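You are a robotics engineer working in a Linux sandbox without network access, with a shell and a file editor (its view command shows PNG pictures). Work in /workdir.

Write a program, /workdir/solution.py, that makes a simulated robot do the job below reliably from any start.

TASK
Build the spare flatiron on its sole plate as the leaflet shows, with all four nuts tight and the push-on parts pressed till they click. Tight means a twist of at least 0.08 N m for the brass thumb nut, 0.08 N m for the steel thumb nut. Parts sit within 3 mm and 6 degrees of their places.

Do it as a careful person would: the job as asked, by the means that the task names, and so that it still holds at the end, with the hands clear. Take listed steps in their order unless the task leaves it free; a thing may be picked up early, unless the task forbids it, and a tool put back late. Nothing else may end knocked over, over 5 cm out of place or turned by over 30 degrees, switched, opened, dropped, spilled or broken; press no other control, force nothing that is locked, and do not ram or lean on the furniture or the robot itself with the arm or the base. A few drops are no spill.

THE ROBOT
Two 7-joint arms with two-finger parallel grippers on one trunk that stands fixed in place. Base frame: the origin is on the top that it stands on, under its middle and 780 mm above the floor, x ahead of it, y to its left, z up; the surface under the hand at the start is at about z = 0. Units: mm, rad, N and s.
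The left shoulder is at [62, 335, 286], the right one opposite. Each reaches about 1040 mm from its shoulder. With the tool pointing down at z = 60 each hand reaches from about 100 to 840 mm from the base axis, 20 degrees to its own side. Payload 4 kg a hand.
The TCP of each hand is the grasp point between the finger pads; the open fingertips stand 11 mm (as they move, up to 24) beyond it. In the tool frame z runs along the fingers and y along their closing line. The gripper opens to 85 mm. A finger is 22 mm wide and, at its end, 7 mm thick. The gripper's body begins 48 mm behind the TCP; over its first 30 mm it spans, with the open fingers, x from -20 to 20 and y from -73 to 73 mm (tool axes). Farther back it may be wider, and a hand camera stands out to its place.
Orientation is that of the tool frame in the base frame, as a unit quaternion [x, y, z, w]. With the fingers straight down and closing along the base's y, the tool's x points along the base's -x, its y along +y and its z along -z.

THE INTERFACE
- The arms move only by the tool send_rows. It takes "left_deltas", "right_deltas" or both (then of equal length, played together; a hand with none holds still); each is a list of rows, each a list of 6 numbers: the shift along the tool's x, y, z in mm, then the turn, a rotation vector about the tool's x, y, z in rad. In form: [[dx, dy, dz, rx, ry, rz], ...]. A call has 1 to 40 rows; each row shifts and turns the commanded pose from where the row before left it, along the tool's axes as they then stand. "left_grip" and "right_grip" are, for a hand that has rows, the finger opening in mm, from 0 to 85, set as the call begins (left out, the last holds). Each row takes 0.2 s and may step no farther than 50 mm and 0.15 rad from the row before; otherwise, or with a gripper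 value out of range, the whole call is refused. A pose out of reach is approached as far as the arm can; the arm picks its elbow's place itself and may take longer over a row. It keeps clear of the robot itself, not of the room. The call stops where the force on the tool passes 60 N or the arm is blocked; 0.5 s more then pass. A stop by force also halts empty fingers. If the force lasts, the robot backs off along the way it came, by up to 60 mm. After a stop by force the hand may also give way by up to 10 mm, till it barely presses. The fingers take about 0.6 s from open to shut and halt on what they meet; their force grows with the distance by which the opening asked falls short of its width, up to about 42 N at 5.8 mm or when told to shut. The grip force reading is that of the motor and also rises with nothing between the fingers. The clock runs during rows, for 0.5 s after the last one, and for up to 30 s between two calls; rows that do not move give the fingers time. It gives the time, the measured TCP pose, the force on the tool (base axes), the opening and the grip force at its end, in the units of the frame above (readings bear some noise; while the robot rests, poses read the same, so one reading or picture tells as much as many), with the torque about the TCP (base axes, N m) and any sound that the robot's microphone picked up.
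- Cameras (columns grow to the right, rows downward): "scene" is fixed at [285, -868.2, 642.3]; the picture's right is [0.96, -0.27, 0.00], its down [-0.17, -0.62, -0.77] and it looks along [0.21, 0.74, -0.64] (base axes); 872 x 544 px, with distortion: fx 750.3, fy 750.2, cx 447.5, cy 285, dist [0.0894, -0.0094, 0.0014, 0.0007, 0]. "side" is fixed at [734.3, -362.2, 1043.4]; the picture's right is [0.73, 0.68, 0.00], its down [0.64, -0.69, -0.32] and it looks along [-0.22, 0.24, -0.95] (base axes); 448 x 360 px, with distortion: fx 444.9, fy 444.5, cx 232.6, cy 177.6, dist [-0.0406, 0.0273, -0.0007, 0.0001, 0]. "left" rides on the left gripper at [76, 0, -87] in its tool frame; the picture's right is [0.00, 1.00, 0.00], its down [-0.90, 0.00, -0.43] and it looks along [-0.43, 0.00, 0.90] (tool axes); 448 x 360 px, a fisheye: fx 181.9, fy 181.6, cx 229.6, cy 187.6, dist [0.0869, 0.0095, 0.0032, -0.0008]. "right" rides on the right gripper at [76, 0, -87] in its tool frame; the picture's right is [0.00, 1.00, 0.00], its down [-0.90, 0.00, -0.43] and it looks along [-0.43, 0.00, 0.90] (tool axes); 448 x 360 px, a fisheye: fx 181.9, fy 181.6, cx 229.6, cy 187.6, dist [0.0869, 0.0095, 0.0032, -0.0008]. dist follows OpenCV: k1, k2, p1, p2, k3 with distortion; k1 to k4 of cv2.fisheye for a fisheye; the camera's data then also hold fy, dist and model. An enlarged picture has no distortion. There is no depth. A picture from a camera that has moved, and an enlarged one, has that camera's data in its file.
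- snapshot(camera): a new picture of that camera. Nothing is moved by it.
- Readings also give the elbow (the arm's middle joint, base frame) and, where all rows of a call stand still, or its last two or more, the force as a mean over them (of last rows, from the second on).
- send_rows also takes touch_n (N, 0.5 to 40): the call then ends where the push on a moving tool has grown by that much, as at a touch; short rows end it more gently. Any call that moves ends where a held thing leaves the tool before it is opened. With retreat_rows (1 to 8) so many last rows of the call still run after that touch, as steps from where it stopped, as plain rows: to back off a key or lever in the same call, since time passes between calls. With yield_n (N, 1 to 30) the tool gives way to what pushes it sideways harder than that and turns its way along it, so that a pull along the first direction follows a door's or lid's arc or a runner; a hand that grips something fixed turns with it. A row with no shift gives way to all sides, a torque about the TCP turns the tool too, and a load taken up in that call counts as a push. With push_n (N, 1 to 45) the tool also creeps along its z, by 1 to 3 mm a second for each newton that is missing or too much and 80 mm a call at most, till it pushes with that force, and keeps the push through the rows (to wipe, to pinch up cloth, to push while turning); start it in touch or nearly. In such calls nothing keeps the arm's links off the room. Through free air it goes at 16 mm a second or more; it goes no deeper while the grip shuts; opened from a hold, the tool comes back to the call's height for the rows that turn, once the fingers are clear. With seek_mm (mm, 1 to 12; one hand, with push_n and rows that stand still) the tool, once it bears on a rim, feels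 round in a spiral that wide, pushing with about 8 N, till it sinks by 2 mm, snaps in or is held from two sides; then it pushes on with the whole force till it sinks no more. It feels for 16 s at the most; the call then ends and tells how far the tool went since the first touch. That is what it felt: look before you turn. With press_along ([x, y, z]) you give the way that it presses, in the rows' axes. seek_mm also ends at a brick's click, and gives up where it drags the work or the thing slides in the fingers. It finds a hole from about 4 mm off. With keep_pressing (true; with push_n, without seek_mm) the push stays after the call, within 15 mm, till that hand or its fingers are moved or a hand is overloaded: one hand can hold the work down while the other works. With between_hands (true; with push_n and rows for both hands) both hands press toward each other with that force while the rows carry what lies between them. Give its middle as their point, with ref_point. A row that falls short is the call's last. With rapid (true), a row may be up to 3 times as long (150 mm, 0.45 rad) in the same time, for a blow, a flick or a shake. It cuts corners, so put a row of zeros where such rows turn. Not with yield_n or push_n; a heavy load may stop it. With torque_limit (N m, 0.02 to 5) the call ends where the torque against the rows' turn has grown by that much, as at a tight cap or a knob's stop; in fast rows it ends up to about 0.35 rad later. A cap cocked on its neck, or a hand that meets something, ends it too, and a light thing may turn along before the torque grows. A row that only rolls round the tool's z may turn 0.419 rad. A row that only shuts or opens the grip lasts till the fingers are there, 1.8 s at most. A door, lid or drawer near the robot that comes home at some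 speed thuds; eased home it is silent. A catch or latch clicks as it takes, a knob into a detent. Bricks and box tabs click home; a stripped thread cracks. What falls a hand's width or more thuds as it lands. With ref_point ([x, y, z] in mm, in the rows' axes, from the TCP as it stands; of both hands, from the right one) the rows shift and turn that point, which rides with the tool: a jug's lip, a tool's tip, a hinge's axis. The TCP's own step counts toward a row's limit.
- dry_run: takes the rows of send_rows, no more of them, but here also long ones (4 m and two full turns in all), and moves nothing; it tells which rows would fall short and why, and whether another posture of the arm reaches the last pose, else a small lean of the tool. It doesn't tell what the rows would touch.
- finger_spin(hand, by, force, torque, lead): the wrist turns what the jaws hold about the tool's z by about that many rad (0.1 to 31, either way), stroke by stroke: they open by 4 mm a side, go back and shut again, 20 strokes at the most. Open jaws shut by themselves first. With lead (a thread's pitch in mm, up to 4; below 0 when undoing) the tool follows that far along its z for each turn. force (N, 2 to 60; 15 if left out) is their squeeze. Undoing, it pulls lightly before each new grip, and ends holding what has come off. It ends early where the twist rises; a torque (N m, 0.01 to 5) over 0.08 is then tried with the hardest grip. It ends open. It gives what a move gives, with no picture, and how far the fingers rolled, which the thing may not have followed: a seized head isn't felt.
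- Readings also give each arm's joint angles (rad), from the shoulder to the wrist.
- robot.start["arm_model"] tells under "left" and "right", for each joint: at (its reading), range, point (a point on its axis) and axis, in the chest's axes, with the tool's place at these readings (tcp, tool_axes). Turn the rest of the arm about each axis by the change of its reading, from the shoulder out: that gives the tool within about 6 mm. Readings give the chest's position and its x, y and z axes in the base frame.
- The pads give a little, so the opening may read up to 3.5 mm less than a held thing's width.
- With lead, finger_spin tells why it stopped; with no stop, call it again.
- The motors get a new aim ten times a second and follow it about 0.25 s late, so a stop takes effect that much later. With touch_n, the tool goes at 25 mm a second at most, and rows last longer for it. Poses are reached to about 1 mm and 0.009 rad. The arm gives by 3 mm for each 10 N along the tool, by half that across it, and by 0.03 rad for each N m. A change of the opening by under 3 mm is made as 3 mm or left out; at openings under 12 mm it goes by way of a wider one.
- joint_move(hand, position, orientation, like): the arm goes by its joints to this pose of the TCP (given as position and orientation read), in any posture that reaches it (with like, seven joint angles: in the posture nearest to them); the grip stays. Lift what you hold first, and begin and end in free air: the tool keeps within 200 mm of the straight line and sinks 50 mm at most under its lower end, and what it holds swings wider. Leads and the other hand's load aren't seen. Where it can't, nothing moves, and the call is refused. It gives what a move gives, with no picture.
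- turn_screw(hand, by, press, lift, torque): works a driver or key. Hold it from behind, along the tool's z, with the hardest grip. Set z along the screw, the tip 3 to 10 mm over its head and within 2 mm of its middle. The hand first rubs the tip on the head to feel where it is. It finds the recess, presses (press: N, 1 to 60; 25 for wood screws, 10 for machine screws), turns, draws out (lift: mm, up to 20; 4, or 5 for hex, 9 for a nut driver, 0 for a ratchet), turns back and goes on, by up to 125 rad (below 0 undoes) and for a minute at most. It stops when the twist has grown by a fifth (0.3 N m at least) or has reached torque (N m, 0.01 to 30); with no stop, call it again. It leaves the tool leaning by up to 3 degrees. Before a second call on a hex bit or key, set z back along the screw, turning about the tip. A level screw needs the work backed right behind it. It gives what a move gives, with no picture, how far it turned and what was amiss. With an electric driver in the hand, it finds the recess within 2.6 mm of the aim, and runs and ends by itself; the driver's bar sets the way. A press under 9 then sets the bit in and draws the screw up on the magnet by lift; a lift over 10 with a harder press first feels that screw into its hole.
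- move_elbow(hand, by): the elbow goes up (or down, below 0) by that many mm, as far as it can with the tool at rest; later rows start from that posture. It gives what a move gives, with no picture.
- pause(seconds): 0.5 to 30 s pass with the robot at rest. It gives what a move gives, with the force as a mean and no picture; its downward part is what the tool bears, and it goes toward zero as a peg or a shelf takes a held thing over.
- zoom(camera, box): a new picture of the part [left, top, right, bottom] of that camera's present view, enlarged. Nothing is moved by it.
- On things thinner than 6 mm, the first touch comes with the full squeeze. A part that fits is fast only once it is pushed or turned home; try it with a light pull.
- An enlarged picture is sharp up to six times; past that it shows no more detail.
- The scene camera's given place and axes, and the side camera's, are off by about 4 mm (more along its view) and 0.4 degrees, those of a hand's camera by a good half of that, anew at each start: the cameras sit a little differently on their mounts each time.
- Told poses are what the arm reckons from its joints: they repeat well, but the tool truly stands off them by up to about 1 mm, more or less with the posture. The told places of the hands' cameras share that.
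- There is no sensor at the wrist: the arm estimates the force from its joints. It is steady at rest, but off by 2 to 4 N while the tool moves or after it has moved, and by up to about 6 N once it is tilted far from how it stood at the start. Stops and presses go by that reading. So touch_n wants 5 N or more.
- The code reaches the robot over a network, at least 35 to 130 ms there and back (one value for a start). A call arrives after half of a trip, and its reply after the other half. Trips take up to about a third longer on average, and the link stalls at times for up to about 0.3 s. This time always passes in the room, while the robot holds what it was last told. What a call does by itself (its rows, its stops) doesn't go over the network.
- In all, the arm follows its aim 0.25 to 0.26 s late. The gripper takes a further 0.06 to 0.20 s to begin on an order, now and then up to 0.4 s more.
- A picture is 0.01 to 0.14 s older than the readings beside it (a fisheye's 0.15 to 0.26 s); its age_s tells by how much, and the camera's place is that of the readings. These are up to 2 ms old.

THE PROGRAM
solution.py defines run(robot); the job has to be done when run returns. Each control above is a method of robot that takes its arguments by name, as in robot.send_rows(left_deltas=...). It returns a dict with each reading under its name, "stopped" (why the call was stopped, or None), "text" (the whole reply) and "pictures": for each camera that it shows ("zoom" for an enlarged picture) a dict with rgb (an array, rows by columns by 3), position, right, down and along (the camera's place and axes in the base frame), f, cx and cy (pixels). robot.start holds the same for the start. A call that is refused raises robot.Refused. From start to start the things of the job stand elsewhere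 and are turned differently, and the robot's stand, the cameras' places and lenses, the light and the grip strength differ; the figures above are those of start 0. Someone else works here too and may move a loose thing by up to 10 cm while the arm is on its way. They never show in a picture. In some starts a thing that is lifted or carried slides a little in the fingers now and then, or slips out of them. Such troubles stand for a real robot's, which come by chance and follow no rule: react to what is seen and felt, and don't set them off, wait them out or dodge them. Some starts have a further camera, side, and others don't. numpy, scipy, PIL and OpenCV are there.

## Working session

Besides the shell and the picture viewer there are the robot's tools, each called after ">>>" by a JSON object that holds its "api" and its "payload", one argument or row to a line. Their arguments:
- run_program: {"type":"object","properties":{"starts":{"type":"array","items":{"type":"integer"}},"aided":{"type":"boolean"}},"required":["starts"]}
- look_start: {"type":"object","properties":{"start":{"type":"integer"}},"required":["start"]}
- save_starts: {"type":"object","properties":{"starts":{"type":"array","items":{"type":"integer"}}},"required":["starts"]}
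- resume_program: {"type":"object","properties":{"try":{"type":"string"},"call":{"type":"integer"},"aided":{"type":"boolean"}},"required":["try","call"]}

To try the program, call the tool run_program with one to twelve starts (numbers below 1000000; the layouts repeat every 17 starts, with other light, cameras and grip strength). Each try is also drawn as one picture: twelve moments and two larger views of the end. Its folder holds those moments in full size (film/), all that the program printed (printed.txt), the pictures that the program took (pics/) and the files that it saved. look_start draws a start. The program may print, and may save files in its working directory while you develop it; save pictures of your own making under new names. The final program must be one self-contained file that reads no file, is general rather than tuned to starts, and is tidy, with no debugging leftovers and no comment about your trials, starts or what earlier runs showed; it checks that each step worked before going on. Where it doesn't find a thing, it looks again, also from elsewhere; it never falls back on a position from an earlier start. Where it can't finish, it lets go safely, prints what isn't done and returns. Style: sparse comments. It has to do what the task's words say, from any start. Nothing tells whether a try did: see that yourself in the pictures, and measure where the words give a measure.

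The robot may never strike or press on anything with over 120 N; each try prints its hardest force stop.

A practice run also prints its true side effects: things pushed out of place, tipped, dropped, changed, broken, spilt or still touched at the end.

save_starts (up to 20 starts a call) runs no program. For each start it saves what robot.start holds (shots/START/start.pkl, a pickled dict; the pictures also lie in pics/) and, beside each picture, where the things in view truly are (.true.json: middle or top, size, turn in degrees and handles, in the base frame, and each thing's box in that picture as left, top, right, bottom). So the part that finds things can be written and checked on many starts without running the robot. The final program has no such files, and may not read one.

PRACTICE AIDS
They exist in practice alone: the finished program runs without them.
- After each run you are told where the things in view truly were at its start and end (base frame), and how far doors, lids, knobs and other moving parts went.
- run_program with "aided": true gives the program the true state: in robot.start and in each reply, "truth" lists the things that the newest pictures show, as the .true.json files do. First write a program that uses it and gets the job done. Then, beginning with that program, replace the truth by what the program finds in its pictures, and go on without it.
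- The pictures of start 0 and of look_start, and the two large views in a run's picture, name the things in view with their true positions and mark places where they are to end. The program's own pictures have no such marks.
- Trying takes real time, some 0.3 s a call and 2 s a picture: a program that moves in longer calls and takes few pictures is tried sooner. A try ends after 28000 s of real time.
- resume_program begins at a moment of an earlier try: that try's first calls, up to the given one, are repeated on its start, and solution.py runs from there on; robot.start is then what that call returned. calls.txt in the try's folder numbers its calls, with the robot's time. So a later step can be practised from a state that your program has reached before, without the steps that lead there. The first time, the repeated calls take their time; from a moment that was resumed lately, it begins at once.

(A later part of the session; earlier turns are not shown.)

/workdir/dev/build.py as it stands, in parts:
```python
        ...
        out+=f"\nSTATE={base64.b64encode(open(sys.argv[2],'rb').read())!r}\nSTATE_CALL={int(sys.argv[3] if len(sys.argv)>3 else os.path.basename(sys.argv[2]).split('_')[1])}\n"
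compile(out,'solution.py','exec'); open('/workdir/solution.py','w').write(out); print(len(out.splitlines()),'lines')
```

```bash
cd /workdir; sed -n '1,144p;157,183p;205,$p' src/b_parts.py
```

```text
# The iron's frame: origin on top of the sole at its thick post, x toward the tip.
SOLE_LINE = mirrored([(-95.3, 39.6), (-91.6, 43.3), (-30, 43.5), (-15, 43.0), (0, 41.7), (15, 39.25), (30, 35.6),
                      (45, 31.0), (60, 25.35), (75, 18.35), (90, 9.9), (103.4, 1.5)])
PLATE_LINE = mirrored([(-66, 24), (-62, 28), (-30, 28), (-15, 27.7), (0, 26.45), (15, 24.1), (30, 20.75),
                       (45, 16.4), (67, 8.1)])
DECK_LINE = mirrored([(-91.7, 24.8), (-87.6, 28.9), (-30, 28.95), (-15, 28.75), (0, 27.8), (15, 26.05), (30, 23.5),
                      (45, 20.2), (60, 16.1), (75.8, 10.85)])
SKIRT_LINE = mirrored([(-95, 39), (-91, 43), (-30, 43), (-15, 42.6), (0, 41.3), (15, 38.8), (35, 33.8), (55, 27),
                       (78, 16.5), (102, 1.5)])
PLATE_HOLES = [(56, 0, 3.2), (-56, 0, 3.2), (18, 0, 3.2), (0, 0, 4.2), (-30, 19, 3.7), (-30, -19, 3.7)]
STUDS = [(56, 0, 2.3, 59.6), (-56, 0, 2.3, 59.6), (-30, 19, 2.45, 21.5), (-30, -19, 2.45, 21.5), (0, 0, 2.95, 25),
         (18, 0, 2.0, 26), (-78.5, 13, 1.9, 10), (-78.5, -13, 1.9, 10)]
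BOARD_HALF, SOLE_PLACE = np.array([370, 160]), shift(0, 35, 7)
SOLE_THICKNESS, BOARD_THICKNESS, THREAD = 7, 9, 0.8


def with_pin(shape, x, y, r, z0, z1, colour):
    return shape.lathe([(r, z0), (r, z1 - 0.55 * r), (0.62 * r, z1)], colour, shift(x, y, 0), n=16)


def with_holes(shape, z, holes, underneath=()):
    for x, y, r in holes:
        shape.mark(circle(r, 24), z, x, y)
    for x, y, r in underneath:
        shape.mark(circle(r, 24), 0, x, y, -1)
    return shape


def drum(r, h, colour, top=0.0, bottom=0.0, bevel=0.35):
    shape = Shape(0.7).lathe([(r - bevel, 0), (r, bevel), (r, h - bevel), (r - bevel, h)], colour, lines=(1, 2))
    if top:
        shape.mark(circle(top, 24), h)
    if bottom:
        shape.mark(circle(bottom, 24), 0, side=-1)
    return shape


def make_nut(r, h, colour):
    shape = Shape(0.7).lathe([(r - 0.6, 0), (r + 0.1, 0.7), (r + 0.1, h - 0.7), (r - 0.6, h)], colour, lines=(0, 3))
    return shape.mark(circle(2.82, 24), h).mark(circle(3.85, 24), 0, side=-1)


def make_sole():
    shape = Shape(1.2).prism(SOLE_LINE, -SOLE_THICKNESS, 0, 'metal')
    for x, y, r, h in STUDS:
        with_pin(shape, x, y, r, 0, h, 'metal')
    return shape


def make_fittings():
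    """The jig, the rests and the pegs, in the board's frame."""
    blocks = [(6, 29.4, 5, -102.3, 35, 0)]
    blocks += [(27, 6.1, 5, -57.15, 35 + side * 50.4, 0) for side in (1, -1)]
    blocks += [(18, 6.3, 5, 69.45, 35 + side * 28.56, -side * rad(24)) for side in (1, -1)]
    blocks += [(5, 15, 7, x + d, y, 0) for x, y in ((-257.5, 110), (-257.5, 25), (253, 0)) for d in (39.5, -39.5)]
    shape = Shape(2)
    for hx, hy, height, x, y, yaw in blocks:
        shape.prism(oblong(hx, hy, 0.5, 1), 0, height, 'brown', pose(turn(Z, yaw), (x, y, 0)))
    for x, r, height in ((-319, 1.7, 6), (115.5, 2.5, 9)):
        shape.lathe([(r, 0), (r, height)], 'wood', shift(x, -110, 0), n=8)
    return shape


def make_cover():
    top = DECK_LINE * [0.996, 0.985]
    shape = Shape(1.2).loft([ring(SKIRT_LINE, 0), ring(SKIRT_LINE, 3), ring(top, 34)])
    return with_holes(shape.prism(top, 34, 40, 'metal'), 40, [(56, 0, 3.8), (-56, 0, 3.8), (0, 0, 7.8)])


def make_thermostat():
    shape = Shape(0.7).prism(oblong(19, 9, 2) + [8, 0], 0, 8, 'blue').lathe([(6, 8), (6, 11)], 'brass')
    for side in (1, -1):
        shape.prism(oblong(8.2, 1.75, 0.05, 1) + [17.8, side * 5.77], 8, 8.5, 'brass')
    return with_holes(with_pin(shape, 0, 0, 2.2, 11, 18, 'brass'), 8, [(18, 0, 2.65)], [(0, 0, 3.6), (18, 0, 2.65)])


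def make_block():
    shape = with_pin(Shape(0.7).prism(oblong(7.9, 21, 1.8), 0, 12.4, 'brown'), 0, 0, 1.9, 12.4, 19, 'brass')
    holes = [(0, 13, 2.63), (0, -13, 2.63)]
    return with_holes(shape, 12.4, holes, holes)


def make_bulb():
    dome = [(6.03 * np.cos(a), 11.8 + 5.5 * np.sin(a)) for a in np.linspace(0, 1.4, 5)]
    shape = Shape(0.7).lathe([(5.3, 0), (6, 0.7), (6, 7.6)])
    shape.edges[:, 13] *= 0.25  # The base mirrors what it lies on, so its outline counts less.
    return shape.lathe([(6.03, 7.6)] + dome, 'white').mark(circle(3.15, 24), 0, side=-1)


def make_sleeve():
    shape = Shape(0.7).lathe([(7.25, 0), (8.03, 0.8), (8.03, 13.2)], 'grey').lathe([(7.65, 13.2), (6, 37.1)], 'grey')
    shape.edges = shape.edges[np.abs(shape.edges[:, 2] - 13.2) > 0.01]
    return shape.mark(circle(4.55, 24), 0, side=-1).mark(circle(3.4, 24), 37.1)


def make_handle():
    a = np.linspace(0, np.pi / 2, 4)
    section = [*zip(1 - np.sin(a), 50.3 - 6.3 * np.cos(a)), *zip(1 - np.cos(a), 57.6 + 6.3 * np.sin(a))]
    shape = Shape(1.2).loft([ring(oblong(73.7 - 6.3 * i, 12.1 - 6.3 * i, 6.5 - 6.3 * i), z) for i, z in section], 'red')
    for x in (56, -56):
        shape.lathe([(13.2, 0), (13.2, 13), (10.9, 29), (9.9, 34)], 'red', shift(x, 0, 0))
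        shape.lathe([(9.9, 24), (10.9, 29), (11.7, 46), (9.7, 50)], 'red', shift(x, 0, 0))
        shape.mark(circle(9, 24), 0, x, side=-1)
    shape.lathe([(9, 61), (9, 64.8)], 'black', shift(-58, 0, 0)).lathe([(10.45, 61), (10.45, 65)], 'red', shift(54, 0, 0))
    shape.lathe([(6.1, 63.5), (6.1, 68)], 'brass', shift(54, 0, 0))
    return with_pin(with_pin(shape, -58, 0, 2.85, 63, 75.8, 'black'), 54, 0, 1.95, 66, 74, 'brass')


class Hold:
    """A way to pinch a part: the closing line (None: any across its axis) and the patch that the pads meet."""

    def __init__(self, line, width, low, high):
        self.line, self.width = line, width
        spans = [np.linspace(a, b, max(1, int(round(b - a)) + 1)) for a, b in zip(low, high)]
        self.patch = np.stack(np.meshgrid(*spans), -1).reshape(-1, 3)
        self.middle = self.patch.mean(0)


def round_holds(r, z0, z1, length, end=0.0):
    """Round the middle, and from end to end; end is the radius of the smaller end, if one is."""
    end = end or 0.6 * r
    return [Hold(None, 2 * r, (0, 0, z0), (0, 0, z1)), Hold(Z, length, (-end, -end, length / 2), (end, end, length / 2))]


class Kind:
    """fit: 'loose', 'push' or 'screw'. turns: how many ways round it goes on (0: any).

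    socket: the radius of the rim that tells the underside, where both ends have the same outline.
    droop: how far it may hang over on its pins till the next part weighs it down.
    """

    def __init__(self, name, shape, holds, fit='loose', turns=0, socket=0.0, droop=0.0):
        self.name, self.shape, self.holds = name, shape, holds
        self.fit, self.turns, self.socket, self.droop = fit, turns, socket, droop
        low, high = shape.bounds
        self.middle, self.size = (low + high) / 2, high - low
        self.radius = np.linalg.norm(shape.corners - self.middle, axis=1).max()
        self.large = bool(self.radius > 40)
        points = np.vstack([shape.corners, shape.skin[:, :3]])
        self.balls = np.c_[points, np.zeros(len(points))][well_spread(points, 120 if self.large else 40)]


SPINDLE = Kind('spindle', with_pin(drum(6, 23, 'yellow'), 0, 0, 2.8, 23, 30, 'metal'),
               round_holds(6, 0.5, 22.5, 30, 2), 'push')
BLOCK = Kind('terminal block', make_block(),
             [Hold(Y, 42, (-6, 0, 0), (6, 0, 12)), Hold(X, 16, (0, -10, 0), (0, 10, 12))], turns=2)
FUSE = Kind('fuse', drum(6, 13.6, 'green', bottom=3.1).lathe([(4.4, 12), (4.4, 14)]),
            round_holds(6, 0.5, 13.5, 14), 'push', socket=3.1)
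COVER = Kind('cover', make_cover(), [Hold(Y, 58, (-33, 0, 34), (-13, 0, 40))], turns=1)
DECK = Kind('deck', with_holes(Shape(1.2).prism(DECK_LINE, 0, 9, 'red'), 9, [(56, 0, 3.45), (-56, 0, 3.45), (0, 0, 7.1)]),
            [Hold(Y, 58, (-33, 0, 0), (-13, 0, 9))], turns=1)
KNOB = Kind('knob', drum(17.9, 12, 'black'), round_holds(18, 0.5, 11.5, 12), 'push', socket=4.0)
HANDLE = Kind('handle', make_handle(),
              [Hold(Y, 24, (-10, 0, 49), (10, 0, 59)), Hold(Z, 20, (-10, -7, 54), (10, 7, 54)),
               Hold(X, 26.4, (56, 0, 0), (56, 0, 14)), Hold(X, 26.4, (-56, 0, 0), (-56, 0, 14))], 'push', turns=1)
BULB = Kind('bulb', make_bulb(), round_holds(6, 0.5, 11.6, 17.2, 2), 'push')
SLEEVE = Kind('cord sleeve', make_sleeve(), [Hold(None, 16, (0, 0, 0.5), (0, 0, 13.2))], 'push')
CAP = Kind('lamp cap', drum(9.77, 24.1, 'orange', bottom=7.85, bevel=0.7), round_holds(9.7, 0.5, 23.5, 24), 'push', socket=7.85)


class Step:
    """A part, the earlier step whose part takes it (None: the sole), and its seat and pin tops in that one's frame."""

    def __init__(self, kind, host, seat, pins):
        self.kind, self.host, self.seat, self.pins = kind, host, shift(*seat), np.array(pins, float)
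        self.rise = self.pins[:, 2].max() - seat[2]


LONG_STUDS = [(56, 0, 59.6), (-56, 0, 59.6)]

class Body:
    """A thing in the room. score and evidence tell how well pictures bore it out, sure that it needs no closer look."""

    def __init__(self, kind, T):
        self.kind, self.shape, self.pose = kind, kind.shape, T
        self.score, self.evidence, self.sure, self.handled = 0.0, 0.0, False, False

    @property
    def middle(self):
        return carry(self.pose, self.kind.middle)

    @property
    def tilt(self):
        return angle(self.pose[:3, 2], Z)
```

```bash
cd /workdir; cat > dev/lint.py <<'EOF'
import ast,collections,builtins
src=open('/workdir/solution.py').read(); t=ast.parse(src)
loads=collections.Counter(n.id for n in ast.walk(t) if isinstance(n,ast.Name) and isinstance(n.ctx,ast.Load))
attrs=collections.Counter(n.attr for n in ast.walk(t) if isinstance(n,ast.Attribute) and isinstance(n.ctx,ast.Load))
stores={n.id for n in ast.walk(t) if isinstance(n,ast.Name) and isinstance(n.ctx,ast.Store)}|{n.name for n in ast.walk(t) if isinstance(n,(ast.FunctionDef,ast.ClassDef,ast.ExceptHandler))}|{n.arg for n in ast.walk(t) if isinstance(n,ast.arg)}|{(n.asname or n.name) for n in ast.walk(t) if isinstance(n,ast.alias)}
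print('undefined',[n for n in loads if n not in stores and not hasattr(builtins,n)])
for n in ast.walk(t):
    if isinstance(n,(ast.FunctionDef,ast.ClassDef)) and not loads[n.name] and not attrs[n.name] and not n.name.startswith('__'): print('unused def',n.name)
    if isinstance(n,ast.alias) and not loads[n.asname or n.name]: print('unused import',n.name)
    if isinstance(n,ast.Attribute) and isinstance(n.ctx,ast.Store) and not attrs[n.attr]: print('unused attr',n.attr,n.lineno)
    if isinstance(n,ast.FunctionDef):
        L={m.id for m in ast.walk(n) if isinstance(m,ast.Name) and isinstance(m.ctx,ast.Load)}
        S={m.id for m in ast.walk(n) if isinstance(m,ast.Name) and isinstance(m.ctx,ast.Store)}|{a.arg for a in n.args.args}
        if S-L-{'_','self'}: print('unused local',n.name,S-L-{'_','self'})
for n in t.body:
    if isinstance(n,ast.Assign):
        for m in ast.walk(n):
            if isinstance(m,ast.Name) and isinstance(m.ctx,ast.Store) and not loads[m.id]: print('unused global',m.id)
for i,l in enumerate(src.splitlines(),1):
    if len(l)>130: print('long',i,len(l),l.strip()[:60])
    if '#' in l: print('comment',i,l[l.index('#'):])
EOF
python3 dev/lint.py; cat src/c_view.py; sed -n '1,12p' src/d_arm.py; sed -n '/def perch/,/def route/p;/def grasps/,$p' src/e_plan.py
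```

```text
undefined []
unused def run
unused local __init__ {'edges'}
comment 229 # The iron's frame: origin on top of the sole at its thick post, x toward the tip.
comment 314 # The base mirrors what it lies on, so its outline counts less.
long 679 134 rim = [(x, 0) for x in np.linspace(-PAD_HALF, PAD_HALF, 7)] 
long 1008 131 near &= (points[..., k] + radii > corners[:, k].min() - cap)
long 1030 131 alike = (np.linalg.norm((poses - T)[:, :3, 3], axis=1) < rea
comment 1172 # Colours as they show when the board's wood shows as given here, and how far their lightness strays.
long 1413 153 body.score = 0.4 * weakest + 0.25 * colour + 0.35 * np.avera
long 1857 131 for k, renew in enumerate([None, self.survey, partial(self.l
long 1861 133 options = [b for b in self.loose + self.leads if b.kind is k
comment 1919 # Planning
long 1941 136 free = np.min([b.shape.distance(carry(inv(b.pose), places + 
comment 1997 # Picking and putting down
long 2041 132 for reaches, spread in (((), [0.6, 0.3, 0.4, 0.006, 0.02, 0.
comment 2149 # Seating
long 2199 136 self.go(arm, lifted(grasp.goal, step.rise + 8) @ grasp.inner
comment 2199 # Cocked on its pins, it must rise and level at once.
long 2217 133 if self.clicked or height < deep or last and height < (step.
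comment 2308 # Tightening
comment 2354 # The job
comment 2379 # A host that has not clicked yet is pressed along.


OPPONENT = np.array([[0.33, 0.34, 0.33], [1.0, -1.0, 0.0], [0.45, 0.45, -0.9]], np.float32)
FAINT, PACKING = 0.02, 8000


class View:
    """A picture with its camera's pose and the bodies that may hide things in it."""

    def __init__(self, picture, camera, screens=()):
        self.rgb = picture['rgb']
        self.f, self.cx, self.cy = picture['f'], picture['cx'], picture['cy']
        self.fy, self.dist = picture.get('fy', self.f), picture.get('dist')
        self.fisheye = picture.get('model') == 'fisheye'
        self.camera, self.screens = camera, list(screens)

    @property
    def eye(self):
        return self.camera[:3, 3]

    def project(self, points):
        q = (np.asarray(points, float) - self.eye) @ self.camera[:3, :3]
        if self.fisheye:
            r = np.maximum(np.hypot(q[..., 0], q[..., 1]), 1e-9)
            a = np.arctan2(r, q[..., 2])
            k = a * np.polyval(np.r_[self.dist[::-1], 1], a * a) / r
        else:
            k = 1 / np.maximum(q[..., 2], 1e-3)
            if self.dist is not None:
                r2 = np.minimum((q[..., 0] ** 2 + q[..., 1] ** 2) * k * k, 2)
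                k = k * (1 + self.dist[0] * r2 + self.dist[1] * r2 * r2)
        return np.stack([self.cx + self.f * k * q[..., 0], self.cy + self.fy * k * q[..., 1]], -1)

    def inside(self, uv, border=3):
        h, w = self.rgb.shape[:2]
        return ((uv[..., 0] > border) & (uv[..., 0] < w - 1 - border)
                & (uv[..., 1] > border) & (uv[..., 1] < h - 1 - border))

    def shows(self, points, screens=()):
        seen = self.inside(self.project(points))
        for shape, T, margin in self.screens + list(screens):
            back = inv(T)
            local, eye = carry(back, points[seen]), carry(back, self.eye)
            low, high = shape.bounds
            rays = local - eye
            t = np.clip(rays @ ((low + high) / 2 - eye) / np.sum(rays * rays, 1), 0, 1)
            near = np.linalg.norm(eye + t[:, None] * rays - (low + high) / 2, axis=1) < np.linalg.norm(high - low) / 2 + 2
            if near.any():
                seen[np.flatnonzero(seen)[near]] = ~shape.blocks(local[near], eye, margin)
        return seen

    def mask(self, screens, level):
        """Where in the picture this level is hidden by what stands higher."""
        mask = np.zeros(self.rgb.shape[:2] + (1,), np.uint8)
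        for shape, T, _ in self.screens + screens:
            for piece in shape.pieces(T):
                if piece[:, 2].max() > level + 2:
                    outline = np.clip(self.project(np.maximum(piece, [-np.inf, -np.inf, level])), -2e4, 2e4)
                    cv2.fillConvexPoly(mask, cv2.convexHull(outline.round().astype(np.int32)), 1)
        return mask

    def grain(self, point):
        """Millimetres per pixel at the point."""
        ray = point - self.eye
        slant = 1 if self.fisheye else max(unit(ray) @ self.camera[:3, 2], 0.3) ** 1.5
        return np.linalg.norm(ray) * slant / self.f

    @staticmethod
    def pick(image, uv):
        flat = np.clip(uv.reshape(-1, 2), -9, 9000).astype(np.float32)
        n = len(flat)
        flat = np.resize(flat, (n // 512 + 1, 512, 2))
        out = cv2.remap(image, flat, None, cv2.INTER_LINEAR, borderMode=cv2.BORDER_REPLICATE)
        return out.reshape(-1, image.shape[2])[:n].reshape(uv.shape[:-1] + (-1,))

    @lru_cache(40)
    def packed_gradients(self, blur):
        tone = cv2.GaussianBlur(self.rgb.astype(np.float32), (0, 0), blur)
        tone = cv2.transform(np.log(tone + 40), OPPONENT)
        gx, gy = (cv2.Sobel(tone, -1, a, b, scale=(blur + 0.5) / 8) for a, b in ((1, 0), (0, 1)))
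        xx, yy, xy = (cv2.transform(g, np.ones((1, 3))) for g in (gx * gx, gy * gy, gx * gy))
        scale = PACKING / np.sqrt(xx + yy + 1e-12)
        return cv2.merge([(t * scale).astype(np.int16) for t in (xx - yy, 2 * xy, xx + yy)])

    def gradients(self, blur, uv):
        """Colour gradients at these pixels as (xx - yy, 2 xy, xx + yy), per blur length."""
        blur = float(2 ** (np.round(2 * np.log2(np.clip(blur, 1, 8))) / 2))
        roots = self.pick(self.packed_gradients(blur), uv) / np.float32(PACKING)
        return roots * roots[..., 2:]

    @cached_property
    def soft(self):
        return cv2.GaussianBlur(self.rgb, (0, 0), max(0.8, 0.35 / self.grain(self.subject)))

    def tints(self, points):
        return tint(self.pick(self.soft, self.project(points)) * self.gains)

    def across(self, points, tangents):
        """Directions across edges: in space, and as doubled angles in the picture."""
        normals = unit(np.cross(tangents, points - self.eye))
        t = unit(self.project(points + 0.1 * tangents) - self.project(points))
        return normals, np.c_[t[:, 1] ** 2 - t[:, 0] ** 2, -2 * t[:, 0] * t[:, 1]]

    def agreement(self, points, tangents, uv, blur):
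        """How well the picture's edges at these pixels run like the given ones; blur is in mm."""
        t = self.gradients(blur / self.grain(points.mean(0)), uv)
        return np.maximum(np.sum(t[..., :2] * self.across(points, tangents)[1], -1), 0) / (t[..., 2] + 0.04 ** 2)

    def feel(self, points, tangents, reach):
        """For each edge point: its normal, the way to the best edge along it, and its strength."""
        normals, double = self.across(points, tangents)
        grain = self.grain(points.mean(0))
        blur = max(1.0, reach / grain / 9)
        step = blur * grain * 0.7
        k = int(np.ceil(reach / step)) + 1
        s = np.arange(-k, k + 1) * step
        t = self.gradients(blur, self.project(points[:, None] + s[:, None] * normals[:, None]))
        aligned = np.sum(t[..., :2] * double[:, None], -1)
        g = np.sqrt(np.maximum(aligned + t[..., 2], 0))
        strength = (np.maximum(aligned, 0) / (t[..., 2] + FAINT ** 2))[:, 1:-1]
        strength = strength * ((g[:, 1:-1] >= g[:, :-2]) & (g[:, 1:-1] > g[:, 2:]))
        merit = strength * np.exp(-(s[1:-1] / reach) ** 2) * (g[:, 1:-1] + 1e-6) ** 0.25
        i, j = np.arange(len(points)), merit.argmax(1)
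        a, b, c = g[i, j], g[i, j + 1], g[i, j + 2]
        fine = np.clip((a - c) / np.minimum(a - 2 * b + c, -1e-9) / 2, -0.5, 0.5)
        return normals, s[j + 1] + fine * step, strength[i, j]


def told_camera(picture):
    return pose(np.array([picture[k] for k in ('right', 'down', 'along')]).T, picture['position'])


def tint(rgb):
    """Lightness and two measures of hue."""
    return np.log(np.asarray(rgb, np.float32) + 0.08) @ OPPONENT.T


def visible_edges(shape, T, view, screens=(), most=400):
    k = shape.contour(carry(inv(T), view.eye))
    k = thinned(k[view.shows(carry(T, shape.edges[k, :3]), screens)], most)
    e = shape.edges[k]
    return carry(T, e[:, :3]), e[:, 3:6] @ T[:3, :3].T, k


def edge_gaps(shape, T, views, reach, screens):
    """Visible edge points, their normals, the gaps to the pictures' edges, and weights."""
    rows = [np.zeros((0, 9))]
    for view in views:
        points, tangents, k = visible_edges(shape, T, view, screens)
        if len(points) > 3:
            grain = view.grain(points.mean(0))
            span = max(reach, 2.5 * grain)
            normals, gaps, strength = view.feel(points, tangents, span)
            weight = strength * np.maximum(0, 1 - (gaps / span / 1.2) ** 2) ** 2
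            rows.append(np.c_[points, normals, gaps, weight, shape.edges[k, 13] / (0.15 ** 2 + grain ** 2) / 4])
    rows = np.vstack(rows)
    return rows[:, :3], rows[:, 3:6], rows[:, 6], rows[:, 7], rows[:, 8]


def fit(shape, T, views, reaches, spread, axes=np.eye(3), screens=(), pivot=None, start=None):
    """The pose near T at which the shape's edges meet the pictures'; spread is T's doubt in shift and turn."""
    pivot = np.mean(shape.bounds, 0) if pivot is None else pivot
    prior, now = 1 / np.square(spread), T if start is None else start
    for reach in reaches:
        points, normals, gaps, weight, worth = edge_gaps(shape, now, views, reach, screens)
        centre = carry(now, pivot)
        J = np.c_[normals @ axes, np.cross(points - centre, normals) @ axes]
        gone = np.r_[(centre - carry(T, pivot)) @ axes, rotvec(now[:3, :3] @ T[:3, :3].T) @ axes]
        d = np.zeros(6)
        for _ in range(4):
            w = weight * worth / (1 + ((gaps - J @ d) / (reach / 3)) ** 2) / max(1, reach)
            d = np.linalg.solve(J.T @ (J * w[:, None]) + np.diag(prior), J.T @ (w * gaps) - prior * gone)
        R = turn(axes @ d[3:]) @ now[:3, :3]
        now = pose(R, centre + axes @ d[:3] - R @ pivot)
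    return now


def support(shape, T, views, screens=(), reach=0.5):
    """The share of the shape's visible edges that the pictures bear out."""
    _, _, _, weight, worth = edge_gaps(shape, T, views, reach, screens)
    return float(weight @ worth / worth.sum()) if len(weight) > 10 else 0.0


PITCH = np.arctan2(0.4307, 0.9025)
MOUNT = pose(np.array([Y, [-np.cos(PITCH), 0, -np.sin(PITCH)], [-np.sin(PITCH), 0, np.cos(PITCH)]]).T, (75.7, 0, -86.8))
PAD_HALF, PAD_THICK, PAD_LENGTH = 11.0, 6.6, 37.5
SWIVELS = rad(np.arange(-60, 61, 15))


class Trouble(Exception):
    """Something went wrong that a fresh look and another try may mend."""


    def perch(self, arm, T):
        """T, shifted level toward or from the shoulder as far as it takes to be well within reach."""
        inward = unit((arm.shoulder - T[:3, 3]) * [1, 1, 0])
        poses = np.array([moved(T, d * inward) for d in (0, 40, -40, 80, -80, 120, -120, 170, -170, 220)])
        return poses[np.minimum(self.postures(arm, poses)[1], 0.6).argmax()]

    def detours(self, path, load):
        """The path bowed to one side, if a load then passes less over other parts and along the table's edge."""
        def exposure(bow):
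            points = (path + bow * bulge)[:, :3, 3]
            gaps = [b.shape.distance(carry(inv(b.pose), points * [1, 1, 0] + b.middle * Z)) for b in others]
            gaps.append(carry(inv(self.board.pose), points)[:, 1] + BOARD_HALF[1])
            near = np.clip(1 - np.array(gaps) / (load[0].kind.radius + 25), 0, 1).mean(1)
            return near @ [*(0.3 if b.kind.large else 1 for b in others), 1] + abs(bow) / 2

        across = np.cross(Z, (path[-1] - path[0])[:3, 3])
        if not load or np.linalg.norm(across) < 120:
            return []
        others = [b for b in self.bodies if b not in load and b.kind is not JIG]
        bulge = np.sin(np.linspace(0, np.pi, len(path)))[:, None, None] * (shift(*across) - np.eye(4))
        bow = min(np.linspace(-0.3, 0.3, 7).round(1), key=exposure)
        return [path + bow * bulge] if bow else []

    def route(self, arm, goal, balls, skip, step):
    def grasps(self, body, wanted, shallow):
        """Ways to pinch the body. For the way the hand points, wanted(hold, way) gives the way that will be up
        when it is let go (both in the part's axes), or None; shallow weighs against fingertips below the part then."""
        R, found = body.pose[:3, :3], []
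        for hold in body.kind.holds:
            if hold.line is None:
                level = unit(np.cross(Z, R[:, 2]) if abs(R[2, 2]) < 0.999 else np.cross(R[:, 2], X))
                lines = [turn(R[:, 2], a) @ level for a in HEADINGS]
            else:
                lines = [R @ hold.line, -R @ hold.line]
            for line in lines:
                if abs(line[2]) > 0.55:
                    continue
                down = unit(line * line[2] - Z)
                ways = [turn(line, a) @ down for a in PITCHES]
                if abs(line @ R[:, 2]) < 0.01 and body.tilt < 0.7:
                    ways = [-R[:, 2]] + [w for w in ways if angle(w, -R[:, 2]) > 0.05]
                for way in ways:
                    up = wanted(hold, way @ R)
                    if up is not None:
                        found += self.pad_places(body, hold, np.c_[np.cross(line, way), line, way], up, shallow)
        return found

    def pad_places(self, body, hold, R, up, shallow):
        """For a hand turned to R, the best depth at each offset along the pads' width."""
        middle = carry(body.pose, hold.middle)
        x, _, z = ((carry(body.pose, hold.patch) - middle) @ R).T
        s, e = np.meshgrid(np.arange(-12, 12.1, 2), np.arange(-2, 14.1, 0.5), indexing='ij')
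        inside = (np.abs(x - s[..., None]) < PAD_HALF - 0.4) & (z < e[..., None] - 0.2)
        n = np.maximum(inside.sum(-1), 1)
        mx, mz = inside @ x / n, inside @ z / n
        cover = np.sqrt(12 * np.maximum(inside @ (x * x + z * z) / n - mx * mx - mz * mz, 0))
        bite = np.minimum(e - mz, PAD_HALF - np.abs(mx - s))
        ends = [(a, side * (hold.width / 2 + b), 0) for a in (-PAD_HALF, 0, PAD_HALF) for side in (1, -1)
                for b in (0, SLACK / 2, SLACK / 2 + PAD_THICK)]
        ends += [(a, side * (hold.width / 2 + SLACK / 2 + 13.7), -5.8) for a in (-7.7, 7.7) for side in (1, -1)]
        ends = middle + (np.stack([s, 0 * s, e], -1)[..., None, :] + ends) @ R.T
        sink = (body.shape.corners @ up).min() - (carry(inv(body.pose), ends) @ up).min(-1)
        good = (ends[..., 2] - self.floor(ends) > GAP).all(-1) & (cover > 3.5) & (bite > 1.1)
        merit = np.minimum(cover, 16) / 4 + np.minimum(bite, 5) / 1.5 - np.abs(s) / 15 - e / 50
        merit = np.where(good, merit - shallow * np.maximum(sink + GAP, 0), -99)
        return [Grasp(body, hold, pose(R, middle + R @ [s[i, j], 0, e[i, j] - tip(hold.width)]), merit[i, j])
                for i, j in enumerate(merit.argmax(1)) if merit[i, j] > 0]

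    def rate(self, arm, poses, grasp, skip=(), lift=0.0):
        """The merit of standing at each pose with the fingers parted (-99: not possible)."""
        merit = self.postures(arm, poses)[1]
        good = merit > 0
        above = np.array([lifted(T, lift) if lift else backed(T, 45) for T in poses[good]]).reshape(-1, 4, 4)
        merit[good] = np.minimum(merit[good], self.postures(arm, above)[1])
        good = merit > 0
        poses, width, free = poses[good], grasp.hold.width, np.zeros(len(poses))
        balls = gripper_balls(grasp.opening, width)
        gaps = [self.clearance(poses, gripper_balls(width, width), [self.board, grasp.body], 5),
                self.clearance(poses, balls[balls[:, 3] > 5], bodies=[self.board]) - 2]
        for back in (0, 4, 10, 20, 35):
            gaps.append(self.clearance(backed(poses, back), balls, [self.board, *skip], 5))
            gaps.append(np.where(self.clearance(backed(poses, back), balls, bodies=[self.board]) > 0.5, 5, 0))
        free[good] = np.min(gaps, 0)
        return np.where(good & (free > 0.6), 4 * merit + 2 * np.sqrt(np.maximum(free, 0)), -99)

    def best_goal(self, arm, grasp, goals, lift):
        """The merit of the best pose among goals(grasp), and that pose."""
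        places, bonus = goals(grasp)
        poses = places @ grasp.inner
        merits = self.rate(arm, poses, grasp, [grasp.body], lift) + bonus - self.shunning(arm, poses, 25)
        return merits.max(), places[merits.argmax()]

    def choose(self, grasps, goals, active, lift):
        """The best of the grasps, with an arm and a goal; goals(grasp) gives poses of the part and their bonus."""
        options = []
        for arm in self.arms:
            for hold in dict.fromkeys(g.hold for g in grasps):
                same = [g for g in grasps if g.hold is hold]
                poses = np.array([g.pose for g in same])
                for g, T, merit in zip(same, poses, self.rate(arm, poses, same[0]) - self.shunning(arm, poses, 25)):
                    if merit > -50:
                        ease = (arm is active) * (1.2 - 0.35 * apart(arm.aim, T)[1]) - 1.2 * angle(T[:3, 2], -Z)
                        ease += 2.5 * (arm is self.arms[0])
                        options.append((g.merit + merit + ease, arm, g))
        best, seen = (-50, None), {}
        for merit, arm, g in sorted(options, key=lambda o: -o[0]):
            if merit + 8.5 < best[0] or len(seen) > 200:
                break
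            key = arm.side, ((g.spin @ g.inner).round(2) + 0.0).tobytes()
            if key not in seen:
                worth, goal = self.best_goal(arm, g, goals, lift)
                seen[key] = worth, goal @ inv(g.spin)
            if merit + seen[key][0] > best[0]:
                best = merit + seen[key][0], (g, arm, seen[key][1] @ g.spin)
        if best[1] is None:
            return None
        g, g.arm, g.goal = best[1]
        return g
```

```bash
cat /tmp/simall.txt; cd /workdir; ls; wc -l solution.py; ps aux | grep -v grep | grep -E "sim|python" | head
```

```text
data
dev
old
pics
runs
shots
solution.py
src
src_022
src_023
src_024
src_025
src_027
src_030
start0
2431 solution.py
agent     3444  0.0  0.1   5260  4204 ?        S    12:01   0:00 bash dev/simall.sh
agent     3447  0.0  0.0   7696  3224 ?        S    12:01   0:00 timeout 1500 python3 dev/sim.py 0 1 2 3 4 5 6 7
agent     3451  0.0  0.0   7696  3256 ?        S    12:01   0:00 timeout 1500 python3 dev/sim.py 8 9 10 11 12 13 14 15 16
```

```bash
cd /workdir; awk 'length>130 {print FILENAME": "FNR": "length": "$0}' src/*.py
```

```text
src/d_arm.py: 53: 134:     rim = [(x, 0) for x in np.linspace(-PAD_HALF, PAD_HALF, 7)] + [(x, z) for x in (PAD_HALF, -PAD_HALF) for z in (5, 11, 19, 28, 37)]
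src/d_arm.py: 213: 149:             say('  press', force, load, (self.aim - rest)[:3, 3], (self.pose - rest)[:3, 3], self.width, 'tips', carry(self.pose, tips) - spot)  #dev
src/d_arm.py: 244: 138:                 say('REFUSED', self.side, self.reading('position'), self.reading('joint angles'), T[:3, 3], posture and like, error)  #dev
src/e_plan.py: 110: 131:                 near &= (points[..., k] + radii > corners[:, k].min() - cap) & (points[..., k] - radii < corners[:, k].max() + cap)
src/e_plan.py: 132: 131:             alike = (np.linalg.norm((poses - T)[:, :3, 3], axis=1) < reach) & (np.sum(poses[:, :3, :3] * T[:3, :3], (1, 2)) > 2.75)
src/f_find.py: 244: 153:         body.score = 0.4 * weakest + 0.25 * colour + 0.35 * np.average(contrast, weights=worth) - 0.1 * min(lean, 0.4) - 0.03 * np.clip(sunk - 1.2, 0, 5)
src/g_scout.py: 206: 162:         say('survey', T[:3, 3], np.degrees(heading(T[:3, 0])), support(BOARD.shape, T, views), support(SOLE.shape, self.sole.pose, views), self.gains * 255)  #dev
src/g_scout.py: 280: 131:         for k, renew in enumerate([None, self.survey, partial(self.look_round, self.sole.middle, kind), self.survey, self.survey]):
src/g_scout.py: 284: 133:                 options = [b for b in self.loose + self.leads if b.kind is kind and (b.sure or at_seat(b) or self.missed(b) < k + 2)]
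src/h_job.py: 54: 136:         free = np.min([b.shape.distance(carry(inv(b.pose), places + [0, 0, 4])) for b in world.bodies + self.leads if b is not body], 0)
src/h_job.py: 123: 193:         say('measure', body.kind.name, found.middle - body.middle, np.degrees(rotvec(found.pose[:3, :3] @ body.pose[:3, :3].T)), [round(b.score, 2) for b in fits], np.degrees(found.tilt))  #dev
src/h_job.py: 138: 132:         say('grip', arm.width, arm.reading('finger_force'), arm.reading('contact_force'), (inv(grasp.pose) @ arm.pose)[:3, 3])  #dev
src/h_job.py: 157: 132:                 for reaches, spread in (((), [0.6, 0.3, 0.4, 0.006, 0.02, 0.006]), ((7, 5, 4, 3), [2, 0.3, 2, 0.006, 0.15, 0.006]))]
src/h_job.py: 161: 156:         for F, s in zip(fits, scores): say('  held', carry(F, pivot) - carry(was, pivot), np.degrees(rotvec(F[:3, :3] @ was[:3, :3].T)), s, arm.width)  #dev
src/h_job.py: 291: 150:         say('sight', [(inv(hover) @ T)[:3, 3].round() for T in places[pair]], np.array(seen)[pair], np.degrees(angle(*rays[pair])), len(places))  #dev
src/h_job.py: 311: 140:         say('pins', carry(T, pivot) - carry(host.pose, pivot), np.degrees(rotvec(T[:3, :3] @ host.pose[:3, :3].T)), score, len(views))  #dev
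src/h_job.py: 324: 136:             self.go(arm, lifted(grasp.goal, step.rise + 8) @ grasp.inner, step=3)  # Cocked on its pins, it must rise and level at once.
src/h_job.py: 343: 133:             if self.clicked or height < deep or last and height < (step.rise - 0.5 if kind.fit == 'push' else min(step.rise - 3, 8)):
src/h_job.py: 424: 140:             say('sway', score, np.degrees(angle(T[:3, 2], Z)), np.degrees(heading(T[:3, 2])), carry(T, foot) - carry(body.pose, foot))  #dev
src/h_job.py: 505: 260:         say('plan', direct, grasp.arm.side, 'w', grasp.hold.width, 'tool', grasp.pose[:3, 2], 'tips', grasp.tips[:, 2].min(), 'merit', grasp.merit, 'lean', np.degrees(angle(grasp.goal[:3, 2], Z)), 'goal', (grasp.goal @ grasp.inner)[:3, [0, 2]].T.ravel())  #dev
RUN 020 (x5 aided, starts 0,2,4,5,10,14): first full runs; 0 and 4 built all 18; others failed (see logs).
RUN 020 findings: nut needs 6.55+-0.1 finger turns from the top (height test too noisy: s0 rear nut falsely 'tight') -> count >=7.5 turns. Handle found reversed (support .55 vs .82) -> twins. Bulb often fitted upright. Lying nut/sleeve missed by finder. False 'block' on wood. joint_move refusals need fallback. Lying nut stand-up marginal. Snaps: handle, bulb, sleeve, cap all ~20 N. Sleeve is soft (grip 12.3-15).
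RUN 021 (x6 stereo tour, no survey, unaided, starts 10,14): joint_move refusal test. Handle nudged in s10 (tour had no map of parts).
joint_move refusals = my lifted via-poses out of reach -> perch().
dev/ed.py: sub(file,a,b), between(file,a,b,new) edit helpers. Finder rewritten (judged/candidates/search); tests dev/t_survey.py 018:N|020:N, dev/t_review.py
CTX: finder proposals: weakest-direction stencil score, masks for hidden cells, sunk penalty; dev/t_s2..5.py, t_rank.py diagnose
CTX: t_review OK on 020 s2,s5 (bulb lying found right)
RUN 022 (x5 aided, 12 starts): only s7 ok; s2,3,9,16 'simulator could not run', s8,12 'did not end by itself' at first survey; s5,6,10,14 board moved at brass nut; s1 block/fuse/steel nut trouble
RUN 022 causes: (1) straight move between two vantage poses hit the rear long stud (sole is loose on the board, board loose on table); (2) plan_strokes clearance==level margin bug; (3) find() chose the other nut while one sat on the stud; (4) fuse lifted after pressing took the block along; (5) outer knuckle model too slim (handle); (6) programs share my 4 GB: surveys OOM-killed with 12 in parallel; (7) s9 spindle along board edge needs end-to-end hold. Cap dev runs (abort early): batch took 7 h.
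RUN 025 (x5 UNAIDED, starts 46-57) launched 04:08
RUN 025: 11/12 built unaided; s57 failed at cover (cover left at z=57, thermostat 43)
CTX: s57 = spindle+thermostat tipped 11 deg after pinch press -> straighten(); joint_move refusals -> swing_in_stages; testing by resume (x7)
RUN 026 (resume s57): straighten 3/3 OK, staged swing OK
RUN 027 (x5 UNAIDED, starts 58-69) launched 07:18
RUN 027: 11/12; s65: element slipped on descent, fingers shut on the side studs, recover lifted the sole 60 mm -> fell tilted on the jig. Fix: free_hand opens first. Sleeve end-to-end hold dropped.
RUN 029 (x9 aided: injected drops over the iron, starts 1-8,11,12,13,15); finder: buried() for parts on pins, seat hint in recover
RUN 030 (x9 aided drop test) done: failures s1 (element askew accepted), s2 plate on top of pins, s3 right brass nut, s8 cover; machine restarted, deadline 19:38
030 findings: 60/62 drops recovered (not: plate jammed on studs, cover leaning 32deg); letter O on board = false brass nut (sunk), false neighbour blocks grasp -> fixing; s4 'fell short' was harness
RUN 031 (resume 030_start2): hung plate recovered OK. Next: sim, final build, tidy, final runs >=70
```

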